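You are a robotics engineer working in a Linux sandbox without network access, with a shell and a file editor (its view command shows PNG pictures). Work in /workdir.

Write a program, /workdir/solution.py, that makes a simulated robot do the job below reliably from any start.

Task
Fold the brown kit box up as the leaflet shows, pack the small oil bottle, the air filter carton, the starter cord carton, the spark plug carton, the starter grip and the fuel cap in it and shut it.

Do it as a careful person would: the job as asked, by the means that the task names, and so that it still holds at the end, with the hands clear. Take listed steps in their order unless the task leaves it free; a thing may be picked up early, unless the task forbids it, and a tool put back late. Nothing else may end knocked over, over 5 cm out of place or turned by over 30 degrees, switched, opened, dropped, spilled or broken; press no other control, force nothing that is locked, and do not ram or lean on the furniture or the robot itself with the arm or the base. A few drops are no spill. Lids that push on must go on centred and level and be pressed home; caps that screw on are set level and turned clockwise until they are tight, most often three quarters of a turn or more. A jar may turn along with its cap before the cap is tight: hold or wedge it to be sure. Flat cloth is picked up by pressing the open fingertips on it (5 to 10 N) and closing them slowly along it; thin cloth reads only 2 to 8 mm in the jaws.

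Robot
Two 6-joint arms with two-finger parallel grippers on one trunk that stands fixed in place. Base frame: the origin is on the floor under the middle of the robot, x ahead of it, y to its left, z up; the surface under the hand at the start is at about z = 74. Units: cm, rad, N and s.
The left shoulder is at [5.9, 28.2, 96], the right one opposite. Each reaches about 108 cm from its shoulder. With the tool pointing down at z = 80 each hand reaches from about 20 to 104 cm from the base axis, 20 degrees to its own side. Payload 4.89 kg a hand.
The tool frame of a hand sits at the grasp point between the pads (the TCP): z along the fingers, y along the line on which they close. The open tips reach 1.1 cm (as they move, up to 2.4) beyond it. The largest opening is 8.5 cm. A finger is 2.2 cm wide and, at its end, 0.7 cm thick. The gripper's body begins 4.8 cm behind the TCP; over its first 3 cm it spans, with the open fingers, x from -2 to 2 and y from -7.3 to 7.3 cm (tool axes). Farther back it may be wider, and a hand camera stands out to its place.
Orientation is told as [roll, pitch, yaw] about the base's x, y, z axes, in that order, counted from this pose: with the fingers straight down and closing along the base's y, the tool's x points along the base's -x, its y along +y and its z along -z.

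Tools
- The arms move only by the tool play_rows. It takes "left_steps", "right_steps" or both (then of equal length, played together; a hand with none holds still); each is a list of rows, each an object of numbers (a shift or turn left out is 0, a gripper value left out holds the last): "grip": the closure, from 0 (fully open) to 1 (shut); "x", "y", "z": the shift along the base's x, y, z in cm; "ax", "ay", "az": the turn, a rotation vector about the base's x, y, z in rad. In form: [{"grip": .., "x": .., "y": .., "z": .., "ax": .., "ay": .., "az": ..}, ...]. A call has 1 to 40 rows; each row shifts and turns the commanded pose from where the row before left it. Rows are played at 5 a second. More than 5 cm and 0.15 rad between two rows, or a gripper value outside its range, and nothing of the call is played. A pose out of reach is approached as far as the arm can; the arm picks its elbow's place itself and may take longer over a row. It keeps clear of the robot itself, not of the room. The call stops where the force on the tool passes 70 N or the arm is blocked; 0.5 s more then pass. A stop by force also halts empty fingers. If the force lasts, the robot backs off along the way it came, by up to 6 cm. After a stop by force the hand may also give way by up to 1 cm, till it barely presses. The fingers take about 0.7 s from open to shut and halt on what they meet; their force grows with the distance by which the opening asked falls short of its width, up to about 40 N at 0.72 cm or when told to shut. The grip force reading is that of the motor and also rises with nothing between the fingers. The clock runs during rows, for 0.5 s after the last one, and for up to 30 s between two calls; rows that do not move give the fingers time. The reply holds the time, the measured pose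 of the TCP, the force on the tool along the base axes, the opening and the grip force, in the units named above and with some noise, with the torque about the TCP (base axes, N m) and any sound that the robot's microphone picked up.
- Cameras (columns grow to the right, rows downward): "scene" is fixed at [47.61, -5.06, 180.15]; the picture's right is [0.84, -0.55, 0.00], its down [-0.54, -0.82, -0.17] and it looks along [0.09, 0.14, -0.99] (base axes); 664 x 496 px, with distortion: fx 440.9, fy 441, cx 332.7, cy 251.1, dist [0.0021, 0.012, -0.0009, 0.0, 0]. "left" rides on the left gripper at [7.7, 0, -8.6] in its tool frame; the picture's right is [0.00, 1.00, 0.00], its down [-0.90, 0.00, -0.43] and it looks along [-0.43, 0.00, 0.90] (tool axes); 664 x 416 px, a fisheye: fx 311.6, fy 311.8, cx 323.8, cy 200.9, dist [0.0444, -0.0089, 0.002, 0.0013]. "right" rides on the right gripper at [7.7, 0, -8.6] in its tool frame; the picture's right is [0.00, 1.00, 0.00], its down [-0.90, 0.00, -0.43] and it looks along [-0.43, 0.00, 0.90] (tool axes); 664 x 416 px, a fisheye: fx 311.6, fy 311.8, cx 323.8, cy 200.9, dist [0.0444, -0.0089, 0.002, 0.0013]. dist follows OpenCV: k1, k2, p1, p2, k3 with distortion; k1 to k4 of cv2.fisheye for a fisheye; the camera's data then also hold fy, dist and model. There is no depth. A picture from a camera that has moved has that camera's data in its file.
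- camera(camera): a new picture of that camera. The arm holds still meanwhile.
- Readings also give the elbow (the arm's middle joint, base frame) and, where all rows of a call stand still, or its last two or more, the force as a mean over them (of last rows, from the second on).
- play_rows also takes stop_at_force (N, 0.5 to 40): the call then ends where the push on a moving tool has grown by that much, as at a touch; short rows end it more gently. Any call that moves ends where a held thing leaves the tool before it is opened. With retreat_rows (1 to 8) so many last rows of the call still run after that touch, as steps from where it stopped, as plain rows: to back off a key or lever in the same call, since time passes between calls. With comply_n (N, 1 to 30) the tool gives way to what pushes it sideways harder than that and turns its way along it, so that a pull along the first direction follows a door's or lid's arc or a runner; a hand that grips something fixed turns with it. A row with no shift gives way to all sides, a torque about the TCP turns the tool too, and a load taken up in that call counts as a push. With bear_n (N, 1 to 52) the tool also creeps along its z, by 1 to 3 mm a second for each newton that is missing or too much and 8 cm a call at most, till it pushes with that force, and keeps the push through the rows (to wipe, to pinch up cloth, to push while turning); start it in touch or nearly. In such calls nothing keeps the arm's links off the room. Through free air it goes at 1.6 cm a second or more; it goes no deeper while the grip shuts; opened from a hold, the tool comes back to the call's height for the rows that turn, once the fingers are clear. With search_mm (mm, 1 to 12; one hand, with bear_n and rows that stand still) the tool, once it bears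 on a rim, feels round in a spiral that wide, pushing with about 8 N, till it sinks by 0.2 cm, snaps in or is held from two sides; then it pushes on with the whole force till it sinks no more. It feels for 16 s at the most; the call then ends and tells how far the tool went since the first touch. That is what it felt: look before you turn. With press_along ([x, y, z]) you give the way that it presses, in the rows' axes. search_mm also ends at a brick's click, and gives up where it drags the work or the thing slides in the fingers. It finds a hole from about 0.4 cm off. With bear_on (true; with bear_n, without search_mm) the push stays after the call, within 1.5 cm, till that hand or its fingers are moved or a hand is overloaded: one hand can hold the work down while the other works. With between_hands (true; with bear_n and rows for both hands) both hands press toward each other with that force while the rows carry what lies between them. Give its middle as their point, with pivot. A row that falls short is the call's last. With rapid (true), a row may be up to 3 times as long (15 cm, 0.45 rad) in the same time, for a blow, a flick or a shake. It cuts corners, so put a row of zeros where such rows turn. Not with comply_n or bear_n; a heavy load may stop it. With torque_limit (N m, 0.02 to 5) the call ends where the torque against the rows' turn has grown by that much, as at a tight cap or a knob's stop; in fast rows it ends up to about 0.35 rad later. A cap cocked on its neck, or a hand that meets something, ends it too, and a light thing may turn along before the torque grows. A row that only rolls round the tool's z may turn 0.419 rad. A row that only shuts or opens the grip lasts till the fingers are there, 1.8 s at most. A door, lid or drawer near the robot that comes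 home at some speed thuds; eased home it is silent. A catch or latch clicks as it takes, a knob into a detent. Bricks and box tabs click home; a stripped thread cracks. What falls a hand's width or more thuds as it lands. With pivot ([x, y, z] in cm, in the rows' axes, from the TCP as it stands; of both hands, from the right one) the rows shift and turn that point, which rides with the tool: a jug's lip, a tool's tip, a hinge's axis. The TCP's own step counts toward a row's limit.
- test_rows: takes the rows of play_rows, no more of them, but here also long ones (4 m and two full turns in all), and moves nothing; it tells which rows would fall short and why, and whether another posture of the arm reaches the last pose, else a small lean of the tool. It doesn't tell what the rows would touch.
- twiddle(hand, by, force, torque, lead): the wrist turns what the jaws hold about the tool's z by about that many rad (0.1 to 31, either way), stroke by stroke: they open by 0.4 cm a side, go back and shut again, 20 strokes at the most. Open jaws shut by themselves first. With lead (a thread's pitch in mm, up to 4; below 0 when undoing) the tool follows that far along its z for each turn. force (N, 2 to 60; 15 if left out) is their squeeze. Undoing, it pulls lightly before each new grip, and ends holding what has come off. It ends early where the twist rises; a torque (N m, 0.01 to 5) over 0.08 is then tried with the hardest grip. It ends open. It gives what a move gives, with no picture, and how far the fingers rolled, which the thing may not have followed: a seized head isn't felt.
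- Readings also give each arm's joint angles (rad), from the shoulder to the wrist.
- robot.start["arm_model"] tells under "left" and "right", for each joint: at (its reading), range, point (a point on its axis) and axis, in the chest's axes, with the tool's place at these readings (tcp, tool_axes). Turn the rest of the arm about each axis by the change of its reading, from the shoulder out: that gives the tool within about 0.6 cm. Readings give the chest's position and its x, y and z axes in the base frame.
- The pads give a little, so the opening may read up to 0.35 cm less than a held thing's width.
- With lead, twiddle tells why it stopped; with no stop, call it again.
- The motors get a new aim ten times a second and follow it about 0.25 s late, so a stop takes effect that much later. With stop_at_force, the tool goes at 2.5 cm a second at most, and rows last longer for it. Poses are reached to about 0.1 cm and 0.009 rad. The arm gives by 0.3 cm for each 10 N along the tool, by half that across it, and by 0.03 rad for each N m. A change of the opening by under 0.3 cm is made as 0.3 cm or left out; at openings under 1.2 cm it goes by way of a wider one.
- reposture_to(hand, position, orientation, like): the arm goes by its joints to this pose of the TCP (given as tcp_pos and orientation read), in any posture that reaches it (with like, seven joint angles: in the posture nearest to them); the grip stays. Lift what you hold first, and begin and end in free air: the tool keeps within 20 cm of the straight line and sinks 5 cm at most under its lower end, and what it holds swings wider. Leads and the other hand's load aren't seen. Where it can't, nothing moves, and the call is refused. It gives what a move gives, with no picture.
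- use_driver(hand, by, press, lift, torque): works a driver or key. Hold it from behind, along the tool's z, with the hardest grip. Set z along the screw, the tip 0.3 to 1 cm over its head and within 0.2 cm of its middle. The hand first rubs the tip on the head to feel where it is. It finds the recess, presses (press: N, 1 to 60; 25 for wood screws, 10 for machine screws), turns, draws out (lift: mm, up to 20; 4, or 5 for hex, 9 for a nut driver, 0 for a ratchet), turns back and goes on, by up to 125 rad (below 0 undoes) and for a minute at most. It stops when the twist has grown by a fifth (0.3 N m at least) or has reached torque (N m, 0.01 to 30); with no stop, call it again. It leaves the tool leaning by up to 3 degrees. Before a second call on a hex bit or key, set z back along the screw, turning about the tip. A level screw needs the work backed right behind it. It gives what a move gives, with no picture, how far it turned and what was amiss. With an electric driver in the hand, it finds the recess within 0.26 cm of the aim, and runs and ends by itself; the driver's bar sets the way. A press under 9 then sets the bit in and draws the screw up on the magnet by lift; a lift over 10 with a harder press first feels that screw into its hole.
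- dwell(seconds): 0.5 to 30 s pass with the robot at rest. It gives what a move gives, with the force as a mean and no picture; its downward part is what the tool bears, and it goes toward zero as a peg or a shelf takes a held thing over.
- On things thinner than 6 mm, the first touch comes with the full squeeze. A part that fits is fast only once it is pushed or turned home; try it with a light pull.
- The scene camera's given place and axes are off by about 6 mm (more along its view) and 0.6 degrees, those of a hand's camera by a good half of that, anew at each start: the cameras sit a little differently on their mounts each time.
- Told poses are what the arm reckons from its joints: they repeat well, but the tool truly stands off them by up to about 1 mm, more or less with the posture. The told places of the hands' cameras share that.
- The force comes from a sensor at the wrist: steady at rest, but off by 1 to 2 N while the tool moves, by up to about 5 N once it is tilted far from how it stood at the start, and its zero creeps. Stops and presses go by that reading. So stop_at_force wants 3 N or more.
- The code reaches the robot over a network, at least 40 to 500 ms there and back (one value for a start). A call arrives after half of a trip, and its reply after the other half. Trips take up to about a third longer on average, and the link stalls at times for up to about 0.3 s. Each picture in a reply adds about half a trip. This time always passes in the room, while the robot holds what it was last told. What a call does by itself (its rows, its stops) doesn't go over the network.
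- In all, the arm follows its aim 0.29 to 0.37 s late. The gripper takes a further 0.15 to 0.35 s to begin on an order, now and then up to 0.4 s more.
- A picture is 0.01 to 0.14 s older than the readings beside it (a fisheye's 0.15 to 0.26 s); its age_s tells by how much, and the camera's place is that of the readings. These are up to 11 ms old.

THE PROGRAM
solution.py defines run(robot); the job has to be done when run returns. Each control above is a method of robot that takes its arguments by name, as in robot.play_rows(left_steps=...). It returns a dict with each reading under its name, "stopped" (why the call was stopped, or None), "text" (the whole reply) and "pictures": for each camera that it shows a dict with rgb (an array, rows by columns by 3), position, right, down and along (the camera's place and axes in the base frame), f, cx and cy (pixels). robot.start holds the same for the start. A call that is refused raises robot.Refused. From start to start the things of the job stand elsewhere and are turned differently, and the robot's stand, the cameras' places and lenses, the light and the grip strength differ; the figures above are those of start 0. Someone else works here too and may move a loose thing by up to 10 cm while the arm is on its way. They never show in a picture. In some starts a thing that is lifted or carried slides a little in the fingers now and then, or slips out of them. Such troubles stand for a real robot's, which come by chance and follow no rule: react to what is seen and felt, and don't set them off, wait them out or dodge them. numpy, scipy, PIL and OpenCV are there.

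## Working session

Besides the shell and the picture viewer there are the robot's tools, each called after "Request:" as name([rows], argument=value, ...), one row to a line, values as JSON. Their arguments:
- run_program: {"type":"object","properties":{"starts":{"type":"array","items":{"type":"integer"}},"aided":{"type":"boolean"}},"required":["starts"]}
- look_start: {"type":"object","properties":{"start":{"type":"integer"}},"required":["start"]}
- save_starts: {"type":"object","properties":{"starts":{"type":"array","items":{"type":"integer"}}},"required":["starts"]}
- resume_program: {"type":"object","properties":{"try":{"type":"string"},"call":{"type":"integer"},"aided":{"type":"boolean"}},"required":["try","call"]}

Start 0 reads:
t: 0.0
left_tcp_pos: [69.04, 28.07, 98.6]
left_orientation: [0.0, 0.0, 0.0]
left_contact_force: [0.0, 0.0, 0.0]
left_moment: [0.0, 0.0, 0.0]
left_finger_gap: 8.51
left_gripper_force: 0.1
left_joint angles: [0.009, 0.387, 0.0, 1.511, 1.897, 1.571, 0.009]
left_elbow: [22.0, 41.2, 135.41]
right_tcp_pos: [56.73, -18.76, 97.92]
right_orientation: [0.002, 0.002, 0.0]
right_contact_force: [0.0, 0.0, 0.0]
right_moment: [0.0, 0.0, 0.0]
right_finger_gap: 8.51
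right_gripper_force: 0.1
right_joint angles: [0.187, 0.195, 0.0, 1.784, 1.977, 1.569, 0.187]
right_elbow: [14.0, -39.8, 137.69]
chest position: [-0.01, -0.0, 95.98]
chest axes: [[1.0, 0.0, 0.0], [0.0, 1.0, 0.0], [0.0, 0.0, 1.0]]
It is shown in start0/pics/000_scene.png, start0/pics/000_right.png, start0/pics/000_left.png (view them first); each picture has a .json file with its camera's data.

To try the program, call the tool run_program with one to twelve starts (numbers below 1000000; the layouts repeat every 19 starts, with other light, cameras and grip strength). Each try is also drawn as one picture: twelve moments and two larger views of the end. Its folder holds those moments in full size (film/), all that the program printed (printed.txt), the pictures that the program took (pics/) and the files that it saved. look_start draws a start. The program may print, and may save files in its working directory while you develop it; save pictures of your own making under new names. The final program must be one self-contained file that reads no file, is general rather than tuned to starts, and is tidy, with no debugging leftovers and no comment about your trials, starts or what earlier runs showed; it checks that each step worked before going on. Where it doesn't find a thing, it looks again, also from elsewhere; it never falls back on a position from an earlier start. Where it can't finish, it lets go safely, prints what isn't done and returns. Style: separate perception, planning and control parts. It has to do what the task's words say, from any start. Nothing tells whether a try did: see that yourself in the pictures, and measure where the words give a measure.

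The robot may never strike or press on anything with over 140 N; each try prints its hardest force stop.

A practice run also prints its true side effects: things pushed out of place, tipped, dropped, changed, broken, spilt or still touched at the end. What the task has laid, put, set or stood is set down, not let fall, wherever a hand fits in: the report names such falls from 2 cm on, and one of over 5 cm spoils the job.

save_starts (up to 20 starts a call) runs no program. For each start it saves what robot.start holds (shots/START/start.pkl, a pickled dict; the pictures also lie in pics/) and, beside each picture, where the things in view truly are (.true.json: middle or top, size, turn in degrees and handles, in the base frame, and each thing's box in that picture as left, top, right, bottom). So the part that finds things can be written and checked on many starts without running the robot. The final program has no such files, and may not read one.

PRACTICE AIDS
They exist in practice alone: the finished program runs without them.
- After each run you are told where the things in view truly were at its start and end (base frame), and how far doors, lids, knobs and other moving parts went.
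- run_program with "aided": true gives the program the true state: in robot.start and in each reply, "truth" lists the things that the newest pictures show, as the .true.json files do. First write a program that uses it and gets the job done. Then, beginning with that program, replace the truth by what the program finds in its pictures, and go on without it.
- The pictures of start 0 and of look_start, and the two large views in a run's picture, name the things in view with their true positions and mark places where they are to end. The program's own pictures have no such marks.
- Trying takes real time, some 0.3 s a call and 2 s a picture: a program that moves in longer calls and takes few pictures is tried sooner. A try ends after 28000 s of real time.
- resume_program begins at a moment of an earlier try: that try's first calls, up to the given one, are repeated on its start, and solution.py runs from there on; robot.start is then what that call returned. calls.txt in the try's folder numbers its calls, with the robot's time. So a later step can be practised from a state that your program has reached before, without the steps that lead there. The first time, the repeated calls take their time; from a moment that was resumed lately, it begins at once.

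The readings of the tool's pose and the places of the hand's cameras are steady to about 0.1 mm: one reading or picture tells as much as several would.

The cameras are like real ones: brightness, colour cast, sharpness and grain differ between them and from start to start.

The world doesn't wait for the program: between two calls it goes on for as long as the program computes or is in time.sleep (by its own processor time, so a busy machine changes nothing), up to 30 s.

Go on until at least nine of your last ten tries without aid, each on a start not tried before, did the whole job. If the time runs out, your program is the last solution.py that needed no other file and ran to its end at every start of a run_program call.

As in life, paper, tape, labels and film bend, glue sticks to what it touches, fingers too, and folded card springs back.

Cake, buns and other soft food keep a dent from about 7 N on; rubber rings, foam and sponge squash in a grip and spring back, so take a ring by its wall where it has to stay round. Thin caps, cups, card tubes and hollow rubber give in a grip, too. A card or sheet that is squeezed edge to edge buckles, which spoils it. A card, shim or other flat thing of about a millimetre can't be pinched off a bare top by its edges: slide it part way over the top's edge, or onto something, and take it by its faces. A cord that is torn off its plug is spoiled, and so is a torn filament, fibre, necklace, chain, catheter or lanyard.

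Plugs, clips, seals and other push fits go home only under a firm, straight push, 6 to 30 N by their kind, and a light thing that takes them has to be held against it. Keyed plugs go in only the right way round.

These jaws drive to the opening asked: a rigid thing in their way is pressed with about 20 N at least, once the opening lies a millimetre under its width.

```bash
cd /workdir; ls -laR . | head -60; cat start0/pics/*.json; nproc; free -g; python3 -V
```

```text
.:
total 16
drwxr-xr-x  4 agent agent 4096 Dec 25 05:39 .
drwxr-xr-x 22 root  root  4096 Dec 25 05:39 ..
drwxr-xr-x  2 agent agent 4096 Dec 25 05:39 pics
drwxr-xr-x  3 agent agent 4096 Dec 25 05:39 start0

./pics:
total 8
drwxr-xr-x 2 agent agent 4096 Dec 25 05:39 .
drwxr-xr-x 4 agent agent 4096 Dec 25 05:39 ..

./start0:
total 12
drwxr-xr-x 3 agent agent 4096 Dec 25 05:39 .
drwxr-xr-x 4 agent agent 4096 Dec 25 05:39 ..
drwxr-xr-x 2 agent agent 4096 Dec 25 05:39 pics

./start0/pics:
total 1240
drwxr-xr-x 2 agent agent   4096 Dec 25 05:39 .
drwxr-xr-x 3 agent agent   4096 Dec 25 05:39 ..
-rw-r--r-- 1 agent agent    270 Jan  1  1970 000_left.json
-rw-r--r-- 1 agent agent 328878 Jan  1  1970 000_left.png
-rw-r--r-- 1 agent agent    268 Jan  1  1970 000_right.json
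-rw-r--r-- 1 agent agent 381832 Jan  1  1970 000_right.png
-rw-r--r-- 1 agent agent    269 Jan  1  1970 000_scene.json
-rw-r--r-- 1 agent agent 529106 Jan  1  1970 000_scene.png
{"position": [61.38, 28.09, 107.21], "right": [0.0012, 1.0, -0.0001], "down": [0.9023, -0.0011, 0.4311], "along": [0.4311, -0.0006, -0.9023], "f": 311.6, "cx": 323.8, "cy": 200.9, "fy": 311.8, "dist": [0.0444, -0.0089, 0.002, 0.0013], "model": "fisheye", "age_s": 0.189}{"position": [49.11, -18.74, 106.56], "right": [0.001, 1.0, 0.0013], "down": [0.9033, -0.0015, 0.4291], "along": [0.4291, 0.0008, -0.9033], "f": 311.6, "cx": 323.8, "cy": 200.9, "fy": 311.8, "dist": [0.0444, -0.0089, 0.002, 0.0013], "model": "fisheye", "age_s": 0.177}{"position": [47.61, -5.06, 180.15], "right": [0.836, -0.5488, 0.0], "down": [-0.5408, -0.8239, -0.1697], "along": [0.0931, 0.1419, -0.9855], "f": 440.9, "cx": 332.7, "cy": 251.1, "fy": 441.0, "dist": [0.0021, 0.012, -0.0009, 0.0, 0], "model": "radial", "age_s": 0.077}2
               total        used        free      shared  buff/cache   available
Mem:               3           0           3           0           0           3
Swap:              0           0           0
Python 3.13.15
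```

View /workdir/start0/pics/000_scene.png

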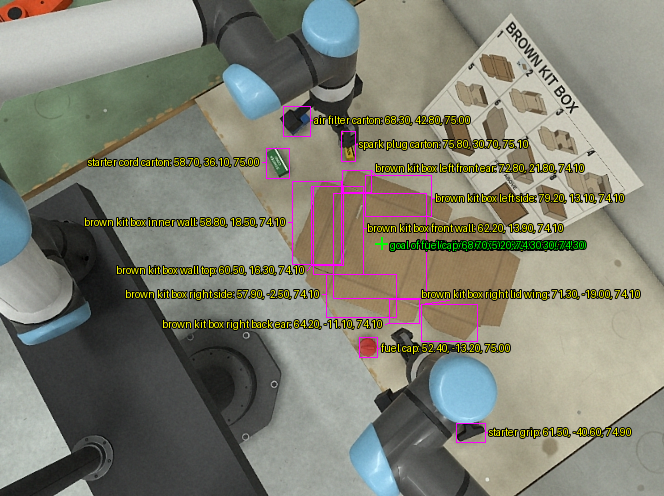

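View /workdir/start0/pics/000_right.png

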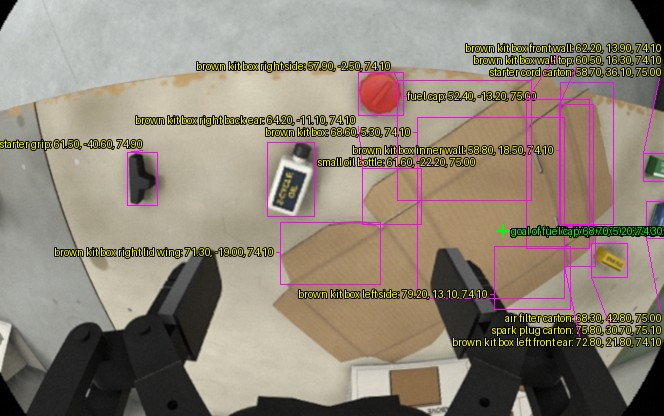

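View /workdir/start0/pics/000_left.png

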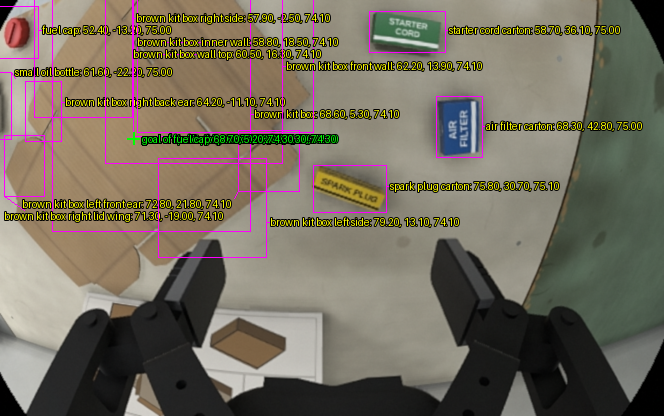

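Request:
save_starts(starts=[0,1,2,3,4,5,6,7,8,9,10,11,12,13,14,15,16,17,18])

```text
shots/0: start.pkl, pics/000_scene.true.json, pics/000_right.true.json, pics/000_left.true.json
shots/1: start.pkl, pics/000_scene.true.json, pics/000_right.true.json, pics/000_left.true.json
shots/2: start.pkl, pics/000_scene.true.json, pics/000_right.true.json, pics/000_left.true.json
shots/3: start.pkl, pics/000_scene.true.json, pics/000_right.true.json, pics/000_left.true.json
shots/4: start.pkl, pics/000_scene.true.json, pics/000_right.true.json, pics/000_left.true.json
shots/5: start.pkl, pics/000_scene.true.json, pics/000_right.true.json, pics/000_left.true.json
shots/6: start.pkl, pics/000_scene.true.json, pics/000_right.true.json, pics/000_left.true.json
shots/7: start.pkl, pics/000_scene.true.json, pics/000_right.true.json, pics/000_left.true.json
shots/8: start.pkl, pics/000_scene.true.json, pics/000_right.true.json, pics/000_left.true.json
shots/9: start.pkl, pics/000_scene.true.json, pics/000_right.true.json, pics/000_left.true.json
shots/10: start.pkl, pics/000_scene.true.json, pics/000_right.true.json, pics/000_left.true.json
shots/11: start.pkl, pics/000_scene.true.json, pics/000_right.true.json, pics/000_left.true.json
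shots/12: start.pkl, pics/000_scene.true.json, pics/000_right.true.json, pics/000_left.true.json
shots/13: start.pkl, pics/000_scene.true.json, pics/000_right.true.json, pics/000_left.true.json
shots/14: start.pkl, pics/000_scene.true.json, pics/000_right.true.json, pics/000_left.true.json
shots/15: start.pkl, pics/000_scene.true.json, pics/000_right.true.json, pics/000_left.true.json
shots/16: start.pkl, pics/000_scene.true.json, pics/000_right.true.json, pics/000_left.true.json
shots/17: start.pkl, pics/000_scene.true.json, pics/000_right.true.json, pics/000_left.true.json
shots/18: start.pkl, pics/000_scene.true.json, pics/000_right.true.json, pics/000_left.true.json
```

```bash
cd /workdir; ls shots/0 shots/0/pics; cat shots/0/pics/000_scene.true.json; echo; python3 -c "
import pickle
d=pickle.load(open('shots/0/start.pkl','rb'))
for k,v in d.items():
    if k=='pictures':
        for c,p in v.items(): print(c,{kk:(vv if kk!='rgb' else vv.shape) for kk,vv in p.items()})
    else: print(k,':',v)
"; pip list 2>/dev/null
```

```text
shots/0:
pics
start.pkl

shots/0/pics:
000_left.json
000_left.png
000_left.true.json
000_right.json
000_right.png
000_right.true.json
000_scene.json
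000_scene.png
000_scene.true.json
{"time_s": 0.0, "things": [{"name": "brown kit box", "centre": [68.6, 5.3, 74.1], "size": [21.3, 16.3, 0.3], "yaw": -144.0, "tilt": 0, "foot_top_z": [74.0, 74.3], "box": [333, 193, 426, 298]}, {"name": "small oil bottle", "centre": [61.6, -22.2, 75.0], "size": [8.0, 3.6, 2.1], "yaw": 160.0, "tilt": 0, "foot_top_z": [74.0, 76.1]}, {"name": "brown kit box inside", "top": [68.7, 5.2, 74.3], "size": [18.6, 12.6], "yaw": -144.0}, {"name": "air filter carton", "centre": [68.3, 42.8, 75.0], "size": [5.8, 4.2, 2.0], "yaw": -172.0, "tilt": 0, "foot_top_z": [74.0, 76.0], "box": [283, 106, 310, 136]}, {"name": "starter cord carton", "centre": [58.7, 36.1, 75.0], "size": [6.6, 3.0, 2.0], "yaw": 86.0, "tilt": 0, "foot_top_z": [74.0, 76.0], "box": [266, 148, 289, 178]}, {"name": "spark plug carton", "centre": [75.8, 30.7, 75.1], "size": [8.0, 2.2, 2.2], "yaw": 69.0, "tilt": 0, "foot_top_z": [74.0, 76.2], "box": [341, 131, 355, 161]}, {"name": "starter grip", "centre": [61.5, -40.6, 74.9], "size": [6.2, 3.0, 1.8], "yaw": 167.0, "tilt": 0, "foot_top_z": [74.0, 75.8], "box": [456, 423, 485, 442]}, {"name": "fuel cap", "centre": [52.4, -13.2, 75.0], "size": [4.1, 4.1, 2.1], "yaw": -36.0, "tilt": 0, "foot_top_z": [74.0, 76.1], "box": [359, 337, 377, 357]}, {"name": "brown kit box left front ear", "centre": [72.8, 21.8, 74.1], "handles": [[70.7, 23.0, 74.1]], "moves": "turns", "axis": [0.81, 0.59, 0.0], "pivot": [74.6, 19.4, 74.1], "now": -0.0, "shut_open": [90.0, 0.0], "box": [342, 170, 371, 192]}, {"name": "brown kit box right back ear", "centre": [64.2, -11.1, 74.1], "handles": [[65.9, -12.6, 74.1]], "moves": "turns", "axis": [-0.81, -0.59, 0.0], "pivot": [62.5, -8.9, 74.1], "now": 0.0, "shut_open": [90.0, 0.0], "box": [389, 299, 419, 323]}, {"name": "brown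 kit box right lid wing", "centre": [71.3, -19.0, 74.1], "handles": [[70.8, -20.9, 74.1]], "moves": "turns", "axis": [-0.59, 0.81, 0.0], "pivot": [72.7, -17.6, 74.1], "now": 0.0, "shut_open": [90.0, 0.0], "box": [421, 304, 477, 341]}, {"name": "brown kit box inner wall", "centre": [58.8, 18.5, 74.1], "handles": [[57.8, 19.9, 74.1]], "moves": "turns", "axis": [0.81, 0.59, 0.0], "pivot": [60.3, 16.5, 74.1], "now": -0.0, "shut_open": [90.0, 0.0], "box": [292, 181, 341, 264]}, {"name": "brown kit box wall top", "centre": [60.5, 16.3, 74.1], "moves": "turns", "axis": [0.81, 0.59, 0.0], "pivot": [60.7, 16.0, 74.1], "now": -0.0, "shut_open": [90.0, 0.0], "box": [311, 186, 343, 265]}, {"name": "brown kit box right side", "centre": [57.9, -2.5, 74.1], "moves": "turns", "axis": [-0.59, 0.81, 0.0], "pivot": [60.0, -1.0, 74.1], "now": 0.0, "shut_open": [90.0, 0.0], "box": [326, 274, 396, 317]}, {"name": "brown kit box front wall", "centre": [62.2, 13.9, 74.1], "moves": "turns", "axis": [0.81, 0.59, 0.0], "pivot": [63.7, 11.9, 74.1], "now": -0.0, "shut_open": [90.0, 0.0], "box": [313, 186, 363, 274]}, {"name": "brown kit box left side", "centre": [79.2, 13.1, 74.1], "moves": "turns", "axis": [0.59, -0.81, 0.0], "pivot": [77.1, 11.6, 74.1], "now": 0.0, "shut_open": [90.0, 0.0], "box": [365, 175, 431, 216]}]}
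stopped : None
text : t: 0.0
left_tcp_pos: [69.04, 28.07, 98.6]
left_orientation: [0.0, 0.0, 0.0]
left_contact_force: [0.0, 0.0, 0.0]
left_moment: [0.0, 0.0, 0.0]
left_finger_gap: 8.51
left_gripper_force: 0.1
left_joint angles: [0.009, 0.387, 0.0, 1.511, 1.897, 1.571, 0.009]
left_elbow: [22.0, 41.2, 135.41]
right_tcp_pos: [56.73, -18.76, 97.92]
right_orientation: [0.002, 0.002, 0.0]
right_contact_force: [0.0, 0.0, 0.0]
right_moment: [0.0, 0.0, 0.0]
right_finger_gap: 8.51
right_gripper_force: 0.1
right_joint angles: [0.187, 0.195, 0.0, 1.784, 1.977, 1.569, 0.187]
right_elbow: [14.0, -39.8, 137.69]
chest position: [-0.01, -0.0, 95.98]
chest axes: [[1.0, 0.0, 0.0], [0.0, 1.0, 0.0], [0.0, 0.0, 1.0]]
t : 0.0
left_tcp_pos : [69.04, 28.07, 98.6]
left_orientation : [0.0, 0.0, 0.0]
left_contact_force : [0.0, 0.0, 0.0]
left_moment : [0.0, 0.0, 0.0]
left_finger_gap : 8.51
left_gripper_force : 0.1
left_joint angles : [0.009, 0.387, 0.0, 1.511, 1.897, 1.571, 0.009]
left_elbow : [22.0, 41.2, 135.41]
right_tcp_pos : [56.73, -18.76, 97.92]
right_orientation : [0.002, 0.002, 0.0]
right_contact_force : [0.0, 0.0, 0.0]
right_moment : [0.0, 0.0, 0.0]
right_finger_gap : 8.51
right_gripper_force : 0.1
right_joint angles : [0.187, 0.195, 0.0, 1.784, 1.977, 1.569, 0.187]
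right_elbow : [14.0, -39.8, 137.69]
chest position : [-0.01, -0.0, 95.98]
chest axes : [[1.0, 0.0, 0.0], [0.0, 1.0, 0.0], [0.0, 0.0, 1.0]]
scene {'position': array([ 47.61,  -5.06, 180.15]), 'right': array([ 0.836 , -0.5488,  0.    ]), 'down': array([-0.5408, -0.8239, -0.1697]), 'along': array([ 0.0931,  0.1419, -0.9855]), 'f': 440.9, 'cx': 332.7, 'cy': 251.1, 'fy': 441.0, 'dist': array([ 0.0021,  0.012 , -0.0009,  0.    ,  0.    ]), 'model': 'radial', 'age_s': 0.077, 'rgb': (496, 664, 3)}
right {'position': array([ 49.11, -18.74, 106.56]), 'right': array([0.001 , 1.    , 0.0013]), 'down': array([ 0.9033, -0.0015,  0.4291]), 'along': array([ 4.291e-01,  8.000e-04, -9.033e-01]), 'f': 311.6, 'cx': 323.8, 'cy': 200.9, 'fy': 311.8, 'dist': array([ 0.0444, -0.0089,  0.002 ,  0.0013]), 'model': 'fisheye', 'age_s': 0.177, 'rgb': (416, 664, 3)}
left {'position': array([ 61.38,  28.09, 107.21]), 'right': array([ 1.2e-03,  1.0e+00, -1.0e-04]), 'down': array([ 0.9023, -0.0011,  0.4311]), 'along': array([ 4.311e-01, -6.000e-04, -9.023e-01]), 'f': 311.6, 'cx': 323.8, 'cy': 200.9, 'fy': 311.8, 'dist': array([ 0.0444, -0.0089,  0.002 ,  0.0013]), 'model': 'fisheye', 'age_s': 0.189, 'rgb': (416, 664, 3)}
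arm_model : {'left': {'at': [0.00855, 0.38659, 0.0, 1.51058, 1.89717, 1.57027, 0.00873], 'range': [[-2.96706, 2.96706], [-1.65806, 1.95477], [0.0, 0.0], [0.03491, 2.86234], [-1.15192, 4.76475], [-2.96706, 2.96706], [-3.05433, 3.05433]], 'point': [[6.0, 42.0, 0.0], [5.88, 28.2, 0.0], [5.88, 28.2, 0.0], [22.02, 41.16, 39.36], [59.15, 40.85, 26.79], [59.04, 28.15, 26.79], [69.04, 28.06, 16.79]], 'axis': [[0.0, 0.0, -1.0], [0.0085, 1.0, 0.0], [0.0, 0.0, 0.0], [0.0085, 1.0, 0.0], [-0.0085, -1.0, 0.0], [1.0, -0.0085, 0.0], [0.0, 0.0005, 1.0]], 'slides': [False, False, False, False, False, False, False], 'tcp': [69.04, 28.05, 2.59], 'tool_axes': [[-1.0, -0.0001, 0.0], [-0.0001, 1.0, -0.0005], [0.0, -0.0005, -1.0]]}, 'right': {'at': [0.18605, 0.19478, 0.0, 1.78408, 1.97693, 1.5694, 0.18588], 'range': [[-2.96706, 2.96706], [-1.65806, 1.95477], [0.0, 0.0], [0.03491, 2.86234], [-1.15192, 4.76475], [-2.96706, 2.96706], [-3.05433, 3.05433]], 'point': [[6.0, -42.0, 0.0], [3.45, -28.44, 0.0], [3.45, -28.44, 0.0], [13.95, -39.79, 41.7], [49.32, -33.13, 26.14], [46.97, -20.65, 26.14], [56.77, -18.79, 16.12]], 'axis': [[0.0, 0.0, 1.0], [-0.185, 0.9827, 0.0], [0.0, 0.0, 0.0], [-0.185, 0.9827, 0.0], [0.185, -0.9827, 0.0], [-0.9827, -0.185, 0.0019], [-0.0022, 0.001, -1.0]], 'slides': [False, False, False, False, False, False, False], 'tcp': [56.74, -18.78, 1.92], 'tool_axes': [[-1.0, -0.0002, 0.0022], [-0.0002, 1.0, 0.001], [-0.0022, 0.001, -1.0]]}}
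```

View /workdir/shots/0/pics/000_scene.png

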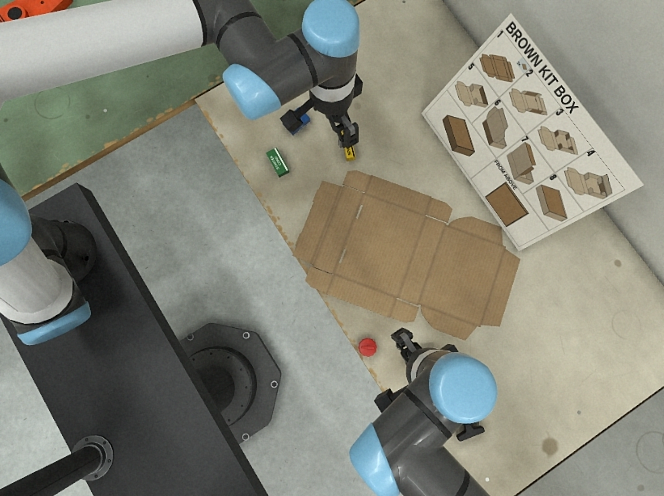

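```bash
cd /workdir; mkdir -p w; cat > w/mont.py <<'E'
import sys,cv2,numpy as np
def mont(files,out,cols=3,scale=1.0,labels=None):
    ims=[cv2.imread(f) if isinstance(f,str) else f for f in files]
    ims=[cv2.resize(i,None,fx=scale,fy=scale,interpolation=cv2.INTER_AREA if scale<1 else cv2.INTER_CUBIC) for i in ims]
    h=max(i.shape[0] for i in ims);w=max(i.shape[1] for i in ims)
    rows=(len(ims)+cols-1)//cols
    M=np.zeros((h*rows,w*cols,3),np.uint8)
    for k,i in enumerate(ims):
        r,c=divmod(k,cols);M[r*h:r*h+i.shape[0],c*w:c*w+i.shape[1]]=i
        if labels: cv2.putText(M,str(labels[k]),(c*w+4,r*h+16),0,0.5,(0,0,255),2)
    cv2.imwrite(out,M)
if __name__=='__main__':
    mont(sys.argv[4:],sys.argv[1],int(sys.argv[2]),float(sys.argv[3]),[f.split('/')[-1][:14] for f in sys.argv[4:]])
E
python3 -c "
import sys;sys.path.insert(0,'w')
from mont import mont
mont([f'shots/{i}/pics/000_scene.png' for i in range(1,10)],'w/m1.png',3,0.9,list(range(1,10)))
mont([f'shots/{i}/pics/000_scene.png' for i in range(10,19)],'w/m2.png',3,0.9,list(range(10,19)))
import json,pickle
for i in range(19):
    T={}
    for c in ['scene','left','right']:
        for t in json.load(open(f'shots/{i}/pics/000_{c}.true.json'))['things']: T[t['name']]=t
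    d=pickle.load(open(f'shots/{i}/start.pkl','rb'))
    print(i,'L',d['left_tcp_pos'],'R',d['right_tcp_pos'],'cam',d['pictures']['scene']['position'],d['chest position'])
    for n,t in T.items():
        if 'moves' not in t: print('    ',n,t.get('centre',t.get('top')),t['size'],t['yaw'])
" > w/starts.txt; grep -v '^  ' w/starts.txt; grep 'kit box \[' w/starts.txt;  grep 'inside' w/starts.txt
```

```text
0 L [69.04, 28.07, 98.6] R [56.73, -18.76, 97.92] cam [ 47.61  -5.06 180.15] [-0.01, -0.0, 95.98]
1 L [62.55, 33.72, 104.42] R [64.48, -24.65, 97.34] cam [  6.12  60.06 138.56] [-0.01, -0.01, 96.0]
2 L [54.64, 28.43, 97.75] R [63.56, -18.97, 105.34] cam [ 30.3  -72.37 140.76] [-0.0, -0.01, 96.0]
3 L [66.55, 21.31, 104.55] R [52.01, -20.92, 108.03] cam [ 15.19 101.23 159.77] [0.0, -0.01, 96.01]
4 L [53.9, 28.05, 103.05] R [58.77, -21.43, 100.77] cam [ 25.01 -73.35 146.1 ] [0.01, -0.02, 96.0]
5 L [53.74, 15.89, 99.9] R [70.41, -39.3, 99.77] cam [ 25.33 -16.37 181.25] [0.01, -0.01, 95.99]
6 L [58.12, 23.77, 103.56] R [60.72, -22.93, 101.49] cam [ 28.49   5.98 179.35] [-0.01, 0.01, 95.99]
7 L [61.75, 39.34, 102.82] R [65.36, -14.43, 97.91] cam [ 13.92  56.34 166.11] [0.0, 0.0, 96.0]
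8 L [59.76, 28.2, 101.88] R [65.72, -21.27, 100.84] cam [ 10.15 -33.86 158.64] [-0.01, 0.01, 96.01]
9 L [65.35, 33.88, 106.12] R [64.78, -26.69, 98.69] cam [ 69.9  -75.91 146.73] [0.01, 0.01, 96.0]
10 L [58.78, 39.98, 105.65] R [53.61, -16.52, 100.06] cam [ 26.8  -14.4  214.31] [-0.0, 0.01, 96.0]
11 L [52.11, 20.66, 98.37] R [55.55, -25.31, 103.63] cam [ 47.16 -89.   138.86] [-0.01, 0.0, 96.0]
12 L [58.14, 35.12, 102.19] R [64.18, -7.97, 98.56] cam [ 35.16   0.44 183.52] [-0.02, -0.0, 95.99]
13 L [53.22, 30.96, 100.49] R [53.85, -15.59, 98.42] cam [ 25.28 -72.43 140.65] [-0.0, 0.0, 96.0]
14 L [54.45, 33.78, 100.27] R [60.81, -12.33, 99.44] cam [ 45.28  29.99 178.5 ] [-0.0, -0.0, 95.99]
15 L [66.76, 32.79, 106.13] R [61.24, -21.26, 99.88] cam [ 30.88   2.28 185.13] [0.01, 0.0, 96.01]
16 L [68.02, 41.3, 99.59] R [53.99, -15.15, 101.95] cam [  36.14 -132.44  178.33] [-0.01, -0.02, 95.99]
17 L [41.27, 58.88, 101.76] R [71.03, -30.7, 99.64] cam [ 37.97  77.33 162.15] [-0.0, 0.0, 96.01]
18 L [65.47, 30.52, 103.07] R [54.69, -12.42, 101.36] cam [ 26.37 -86.13 169.71] [0.01, -0.02, 96.0]
     brown kit box [68.6, 5.3, 74.1] [21.3, 16.3, 0.3] -144.0
     brown kit box [68.8, 8.1, 74.1] [21.3, 16.3, 0.3] -176.0
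     brown kit box [66.2, 12.3, 74.1] [21.3, 16.3, 0.3] 145.0
     brown kit box [63.8, 0.4, 74.1] [21.3, 16.3, 0.3] 175.0
     brown kit box [64.4, 8.4, 74.1] [21.3, 16.3, 0.3] -179.0
     brown kit box [54.6, 2.2, 74.1] [21.3, 16.3, 0.3] 167.0
     brown kit box [59.8, -9.1, 74.1] [21.3, 16.3, 0.3] -8.0
     brown kit box [59.9, 16.8, 74.1] [21.3, 16.3, 0.3] 160.0
     brown kit box [69.1, 8.6, 74.1] [21.3, 16.3, 0.3] 175.0
     brown kit box [75.9, 3.4, 74.1] [21.3, 16.3, 0.3] -169.0
     brown kit box [62.2, 14.7, 74.1] [21.3, 16.3, 0.3] 153.0
     brown kit box [62.7, -1.5, 74.1] [21.3, 16.3, 0.3] -162.0
     brown kit box [55.9, 17.7, 74.1] [21.3, 16.3, 0.3] -165.0
     brown kit box [55.4, 10.7, 74.1] [21.3, 16.3, 0.3] 169.0
     brown kit box [70.7, 8.8, 74.1] [21.3, 16.3, 0.3] -177.0
     brown kit box [55.2, -2.7, 74.1] [21.3, 16.3, 0.3] -168.0
     brown kit box [74.1, -6.5, 74.1] [21.3, 16.3, 0.3] 22.0
     brown kit box [74.3, -5.8, 74.1] [21.3, 16.3, 0.3] -164.0
     brown kit box [69.0, 6.2, 74.1] [21.3, 16.3, 0.3] 175.0
     brown kit box inside [68.7, 5.2, 74.3] [18.6, 12.6] -144.0
     brown kit box inside [68.8, 8.0, 74.3] [18.6, 12.6] -176.0
     brown kit box inside [66.1, 12.1, 74.3] [18.6, 12.6] 145.0
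     brown kit box inside [63.8, 0.2, 74.3] [18.6, 12.6] 175.0
     brown kit box inside [64.4, 8.2, 74.3] [18.6, 12.6] -179.0
     brown kit box inside [54.6, 2.0, 74.3] [18.6, 12.6] 167.0
     brown kit box inside [59.9, -9.0, 74.3] [18.6, 12.6] -8.0
     brown kit box inside [59.8, 16.7, 74.3] [18.6, 12.6] 160.0
     brown kit box inside [69.1, 8.4, 74.3] [18.6, 12.6] 175.0
     brown kit box inside [75.9, 3.2, 74.3] [18.6, 12.6] -169.0
     brown kit box inside [62.2, 14.6, 74.3] [18.6, 12.6] 153.0
     brown kit box inside [62.7, -1.6, 74.3] [18.6, 12.6] -162.0
     brown kit box inside [56.0, 17.5, 74.3] [18.6, 12.6] -165.0
     brown kit box inside [55.3, 10.6, 74.3] [18.6, 12.6] 169.0
     brown kit box inside [70.7, 8.6, 74.3] [18.6, 12.6] -177.0
     brown kit box inside [55.2, -2.8, 74.3] [18.6, 12.6] -168.0
     brown kit box inside [74.0, -6.3, 74.3] [18.6, 12.6] 22.0
     brown kit box inside [74.3, -6.0, 74.3] [18.6, 12.6] -164.0
     brown kit box inside [69.0, 6.0, 74.3] [18.6, 12.6] 175.0
```

View /workdir/w/m1.png

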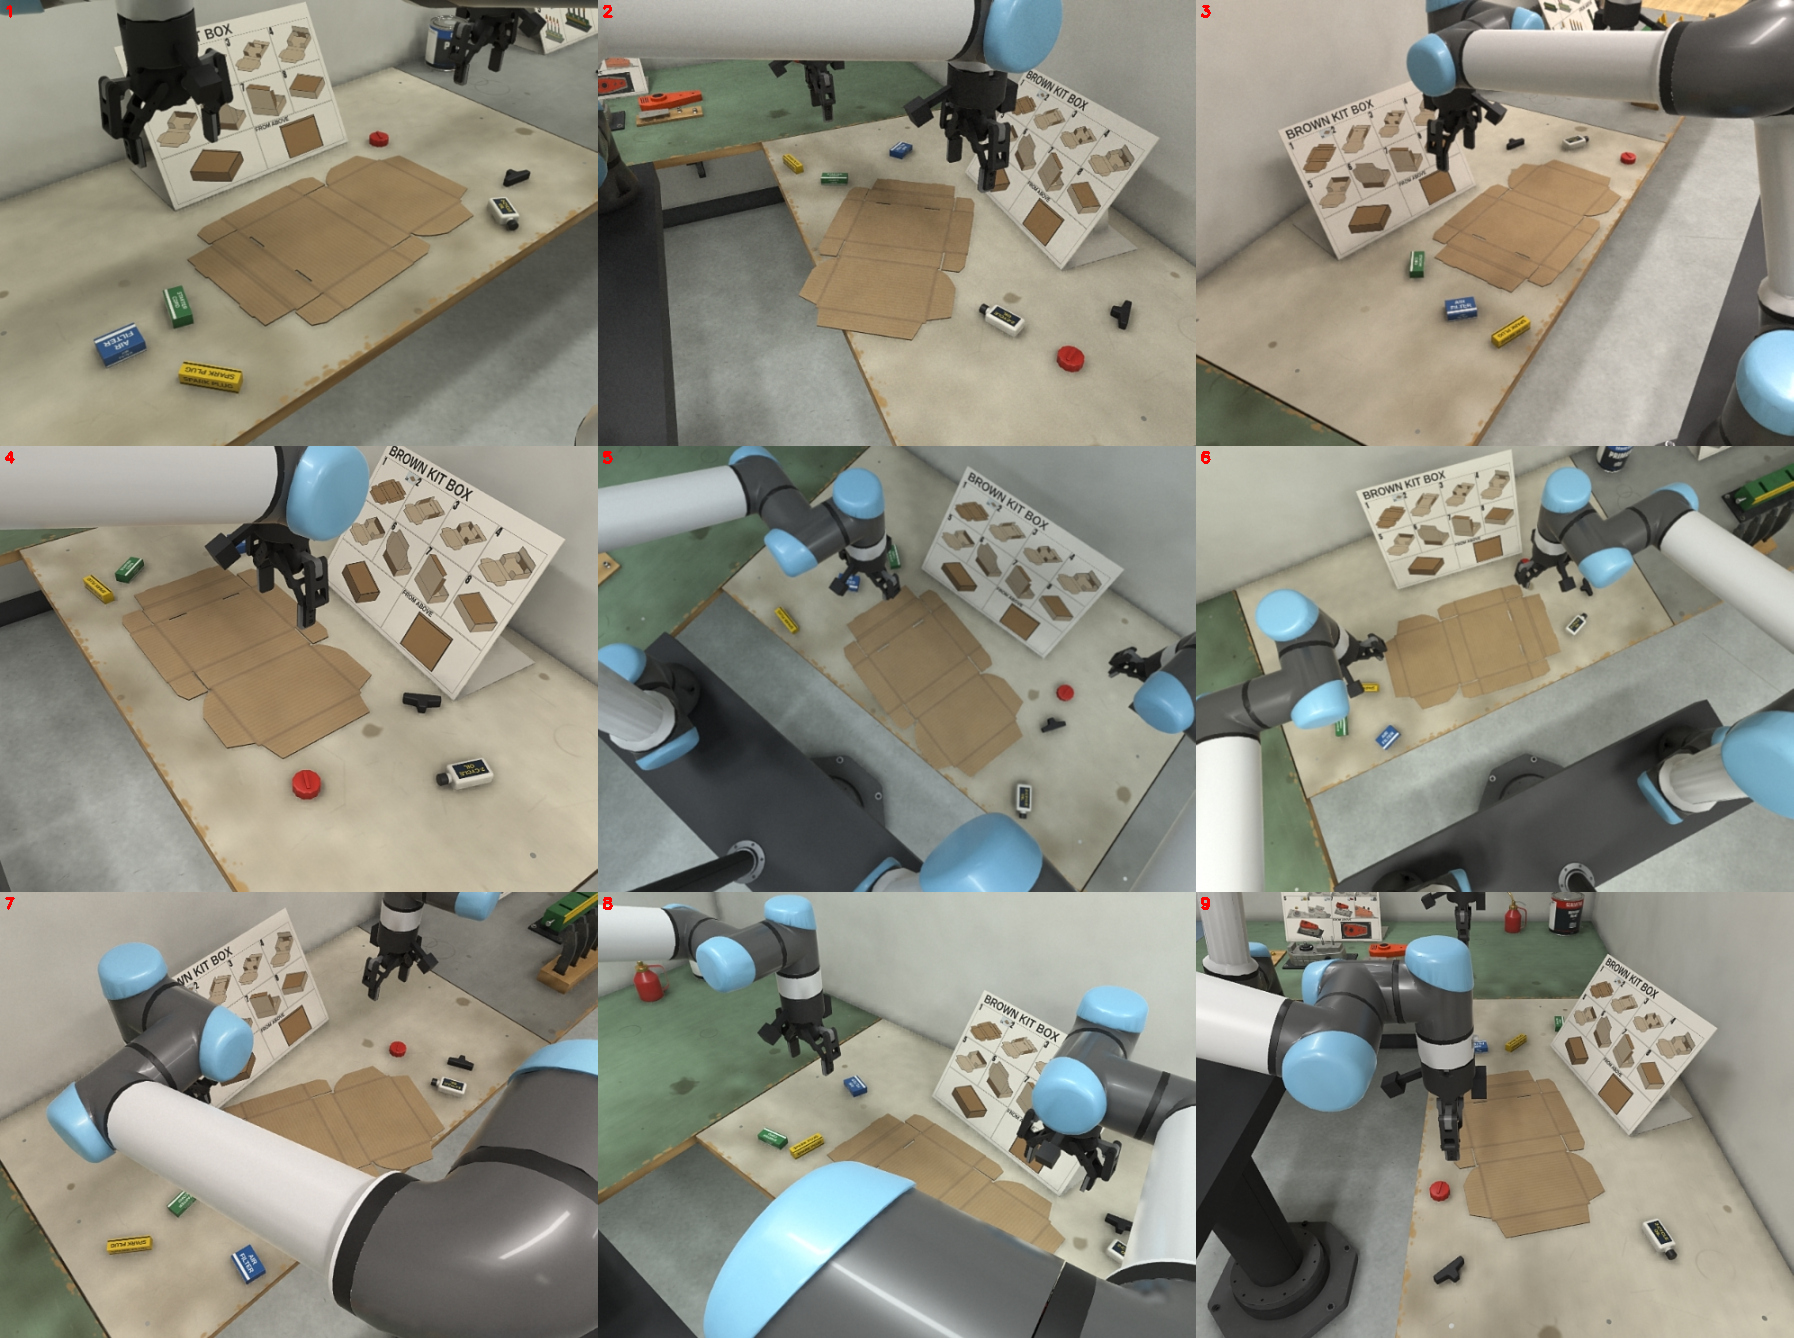

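View /workdir/w/m2.png

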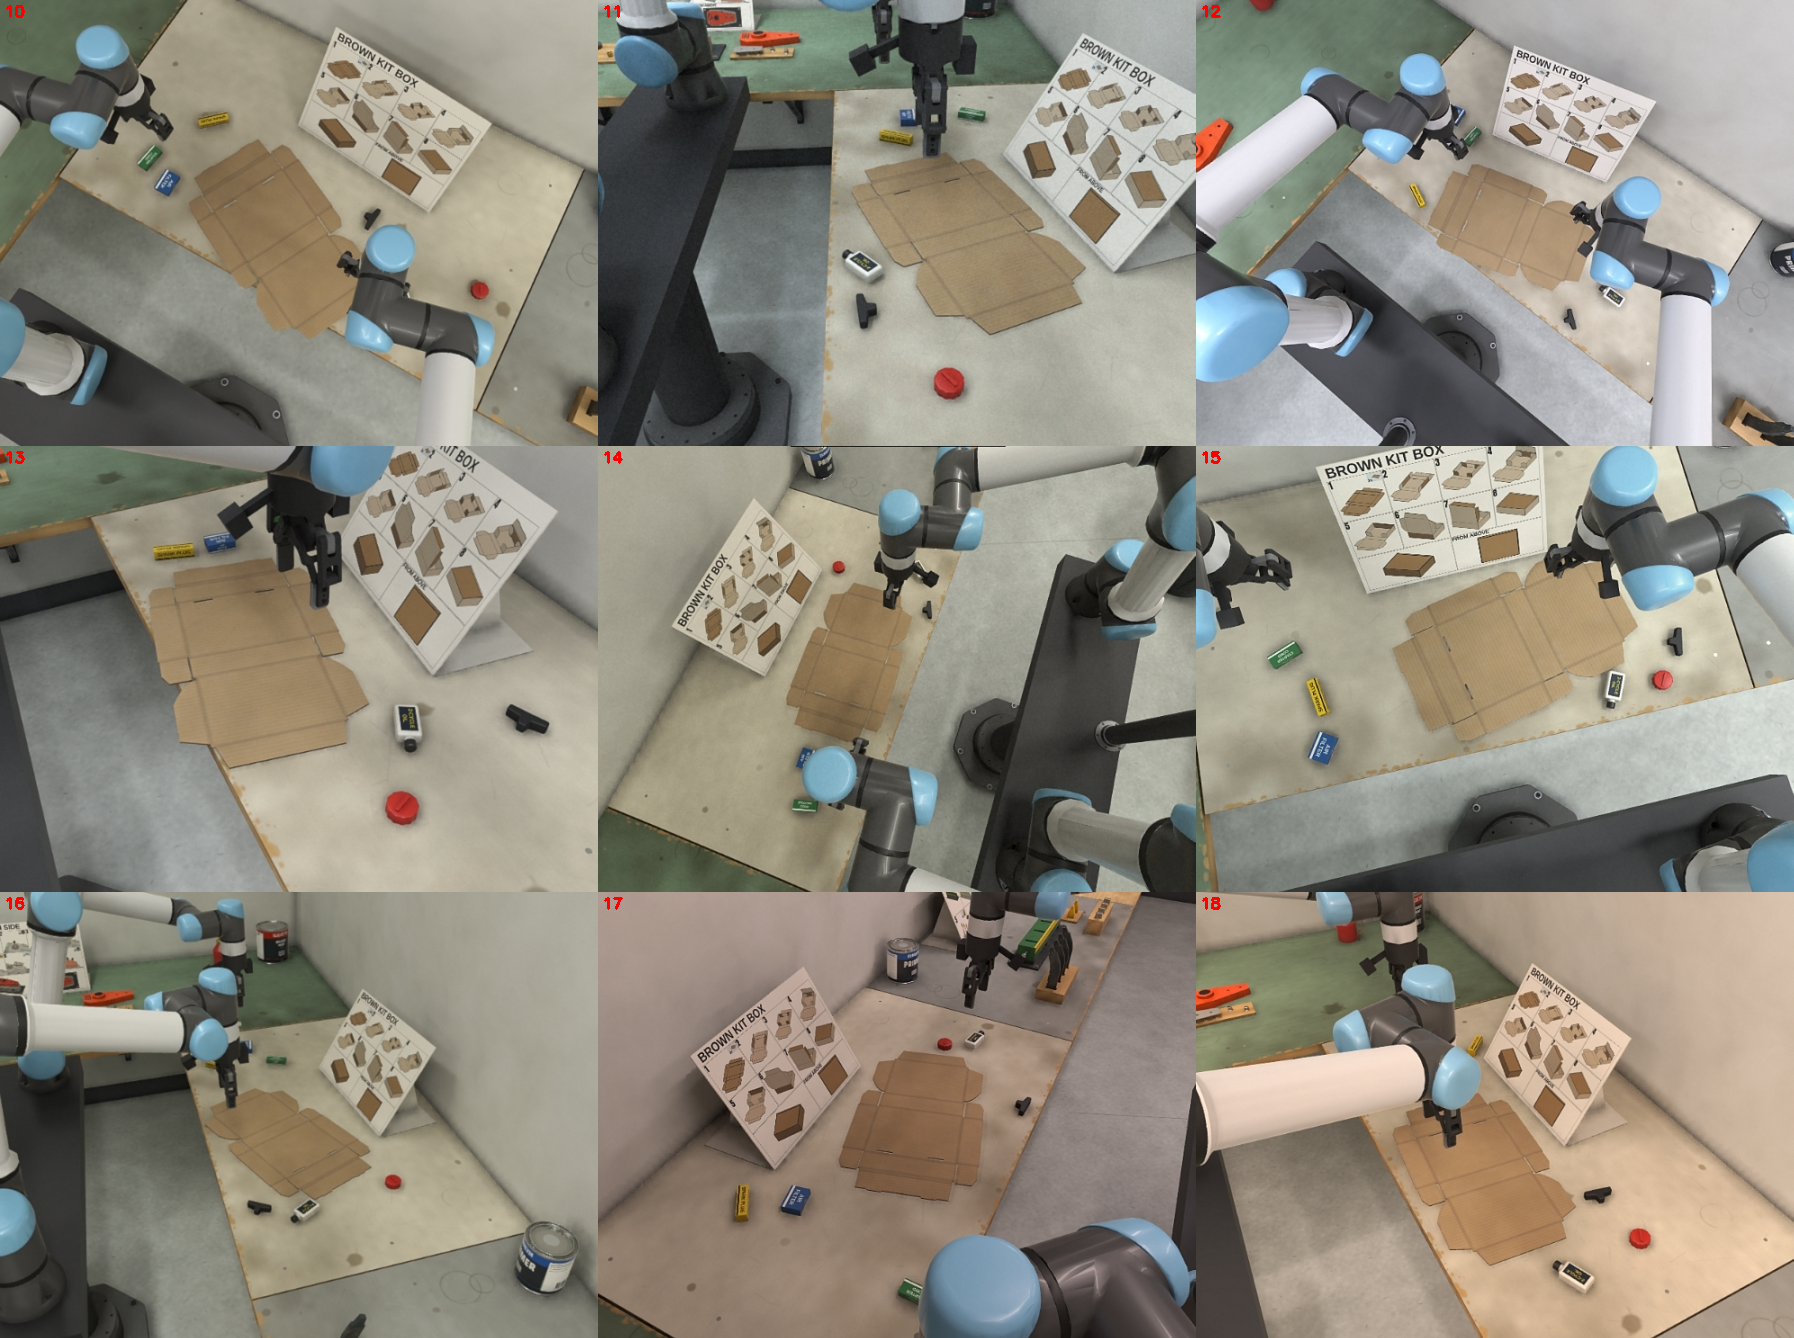

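```bash
cd /workdir; python3 -c "
import json,pickle,numpy as np,collections
P=collections.defaultdict(list)
for i in range(19):
    T={}
    for c in ['scene','left','right']:
        for t in json.load(open(f'shots/{i}/pics/000_{c}.true.json'))['things']: T[t['name']]=t
    b=T['brown kit box'];c=np.array(b['centre']);
    # refine yaw
    a=np.radians(b['yaw']);R=np.array([[np.cos(a),-np.sin(a),0],[np.sin(a),np.cos(a),0],[0,0,1]])
    for n,t in T.items():
        if 'moves' in t:
            h=t.get('handles',[[np.nan]*3])[0]
            P[n].append(np.r_[(np.array(t['centre'])-c)@R,(np.array(t['pivot'])-c)@R,np.array(t['axis'])@R,(np.array(h)-c)@R,t['now'],t['shut_open']])
        elif 'inside' in n: P[n].append(np.r_[(np.array(t['top'])-c)@R])
np.set_printoptions(precision=2,suppress=True,linewidth=200)
for n,v in P.items():
    v=np.array(v);print(n,len(v));print('   ',v.mean(0))
"; grep -v 'kit box' w/starts.txt | awk '{$1=$1};1' | cut -c1-70 | head -50; grep -v 'kit box' w/starts.txt | grep '^  ' | sed 's/\[[^]]*\] \[/[/' | sed 's/\] .*/]/' | sort | uniq -c
```

```text
brown kit box inside 19
    [0.01 0.16 0.2 ]
brown kit box left front ear 7
    [-13.19 -10.78   0.   -13.23  -7.86   0.    -1.    -0.     0.   -12.15 -13.05   0.     0.    90.     0.  ]
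brown kit box right back ear 10
    [13.19 10.7   0.   13.26  7.84  0.    1.    0.    0.   12.74 12.9   0.    0.   90.    0.  ]
brown kit box right lid wing 14
    [12.14 21.27  0.   10.17 20.96  0.    0.   -1.    0.   13.67 22.47  0.    0.   90.    0.  ]
brown kit box inner wall 16
    [  0.03 -16.46   0.     0.04 -13.95   0.    -1.    -0.     0.     0.03 -18.19   0.     0.    90.     0.  ]
brown kit box wall top 15
    [  0.02 -13.62   0.     0.02 -13.26   0.    -1.    -0.     0.      nan    nan    nan   0.    90.     0.  ]
brown kit box right side 5
    [13.21  0.    0.   10.64  0.04  0.   -0.   -1.    0.     nan   nan   nan  0.   90.    0.  ]
brown kit box front wall 13
    [  0.02 -10.72   0.     0.04  -8.16   0.    -1.    -0.     0.      nan    nan    nan   0.    90.     0.  ]
brown kit box left side 4
    [-13.23  -0.06   0.   -10.65  -0.02   0.    -0.     1.     0.      nan    nan    nan   0.    90.     0.  ]
brown kit box lid flap 14
    [-0.03 30.68  0.   -0.01 28.55  0.    1.    0.    0.   -0.03 32.04  0.    0.   90.    0.  ]
brown kit box lid 15
    [-0.01 20.91  0.    0.01 13.25  0.    1.    0.    0.     nan   nan   nan  0.   90.    0.  ]
brown kit box left lid wing 12
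    [-12.2   21.22   0.   -10.25  20.9    0.    -0.     1.     0.   -13.73  22.41   0.     0.    90.     0.  ]
brown kit box back wall 11
    [-0.01 10.72  0.    0.    8.14  0.    1.    0.    0.     nan   nan   nan  0.   90.    0.  ]
brown kit box right front ear 11
    [ 13.22 -10.75   0.    13.3   -7.81   0.    -1.    -0.     0.    12.79 -12.99   0.     0.    90.     0.  ]
brown kit box left back ear 5
    [-13.26  10.6    0.   -13.3    7.75   0.     1.     0.     0.   -12.25  12.78   0.     0.    90.     0.  ]
0 L [69.04, 28.07, 98.6] R [56.73, -18.76, 97.92] cam [ 47.61 -5.06 18
small oil bottle [61.6, -22.2, 75.0] [8.0, 3.6, 2.1] 160.0
air filter carton [68.3, 42.8, 75.0] [5.8, 4.2, 2.0] -172.0
starter cord carton [58.7, 36.1, 75.0] [6.6, 3.0, 2.0] 86.0
spark plug carton [75.8, 30.7, 75.1] [8.0, 2.2, 2.2] 69.0
starter grip [61.5, -40.6, 74.9] [6.2, 3.0, 1.8] 167.0
fuel cap [52.4, -13.2, 75.0] [4.1, 4.1, 2.1] -36.0
1 L [62.55, 33.72, 104.42] R [64.48, -24.65, 97.34] cam [ 6.12 60.06 1
small oil bottle [52.2, -22.7, 75.0] [8.0, 3.6, 2.1] 149.0
air filter carton [66.3, 44.5, 75.0] [5.8, 4.2, 2.0] 85.0
starter cord carton [68.0, 34.6, 75.0] [6.6, 3.0, 2.0] 164.0
spark plug carton [53.7, 37.6, 75.1] [8.0, 2.2, 2.2] 40.0
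starter grip [59.1, -34.7, 74.9] [6.2, 3.0, 1.8] 82.0
fuel cap [86.4, -24.9, 75.0] [4.1, 4.1, 2.1] 152.0
2 L [54.64, 28.43, 97.75] R [63.56, -18.97, 105.34] cam [ 30.3 -72.37 
small oil bottle [70.7, -21.9, 75.0] [8.0, 3.6, 2.1] 117.0
air filter carton [79.7, 44.1, 75.0] [5.8, 4.2, 2.0] -143.0
starter cord carton [58.0, 36.5, 75.0] [6.6, 3.0, 2.0] -25.0
spark plug carton [50.0, 48.6, 75.1] [8.0, 2.2, 2.2] -77.0
starter grip [91.0, -29.2, 74.9] [6.2, 3.0, 1.8] -140.0
fuel cap [76.5, -33.9, 75.0] [4.1, 4.1, 2.1] 28.0
3 L [66.55, 21.31, 104.55] R [52.01, -20.92, 108.03] cam [ 15.19 101.2
small oil bottle [67.3, -43.8, 75.0] [8.0, 3.6, 2.1] -121.0
air filter carton [61.5, 29.9, 75.0] [5.8, 4.2, 2.0] -140.0
starter cord carton [76.8, 22.8, 75.0] [6.6, 3.0, 2.0] 122.0
spark plug carton [50.1, 30.6, 75.1] [8.0, 2.2, 2.2] 68.0
starter grip [83.0, -34.8, 74.9] [6.2, 3.0, 1.8] 67.0
fuel cap [51.3, -42.6, 75.0] [4.1, 4.1, 2.1] -44.0
4 L [53.9, 28.05, 103.05] R [58.77, -21.43, 100.77] cam [ 25.01 -73.35
small oil bottle [76.1, -42.4, 75.0] [8.0, 3.6, 2.1] 160.0
air filter carton [81.6, 31.7, 75.0] [5.8, 4.2, 2.0] 82.0
starter cord carton [56.7, 35.0, 75.0] [6.6, 3.0, 2.0] 38.0
spark plug carton [48.7, 31.8, 75.1] [8.0, 2.2, 2.2] 99.0
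starter grip [81.1, -28.2, 74.9] [6.2, 3.0, 1.8] -42.0
fuel cap [56.1, -30.8, 75.0] [4.1, 4.1, 2.1] -113.0
5 L [53.74, 15.89, 99.9] R [70.41, -39.3, 99.77] cam [ 25.33 -16.37 18
small oil bottle [42.4, -40.8, 75.0] [8.0, 3.6, 2.1] -146.0
air filter carton [58.6, 30.6, 75.0] [5.8, 4.2, 2.0] -59.0
starter cord carton [73.0, 26.2, 75.0] [6.6, 3.0, 2.0] 52.0
spark plug carton [39.4, 35.7, 75.1] [8.0, 2.2, 2.2] 80.0
starter grip [62.6, -35.5, 74.9] [6.2, 3.0, 1.8] 147.0
fuel cap [71.4, -33.5, 75.0] [4.1, 4.1, 2.1] 179.0
6 L [58.12, 23.77, 103.56] R [60.72, -22.93, 101.49] cam [ 28.49 5.98 
small oil bottle [52.9, -35.0, 75.0] [8.0, 3.6, 2.1] -68.0
air filter carton [45.6, 30.6, 75.0] [5.8, 4.2, 2.0] -67.0
starter cord carton [54.8, 41.4, 75.0] [6.6, 3.0, 2.0] -17.0
spark plug carton [62.0, 31.6, 75.1] [8.0, 2.2, 2.2] 65.0
starter grip [62.6, -43.1, 74.9] [6.2, 3.0, 1.8] 172.0
fuel cap [77.9, -29.3, 75.0] [4.1, 4.1, 2.1] -168.0
7 L [61.75, 39.34, 102.82] R [65.36, -14.43, 97.91] cam [ 13.92 56.34 
     19      air filter carton [5.8, 4.2, 2.0]
     19      fuel cap [4.1, 4.1, 2.1]
     19      small oil bottle [8.0, 3.6, 2.1]
     19      spark plug carton [8.0, 2.2, 2.2]
     19      starter cord carton [6.6, 3.0, 2.0]
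     19      starter grip [6.2, 3.0, 1.8]
```

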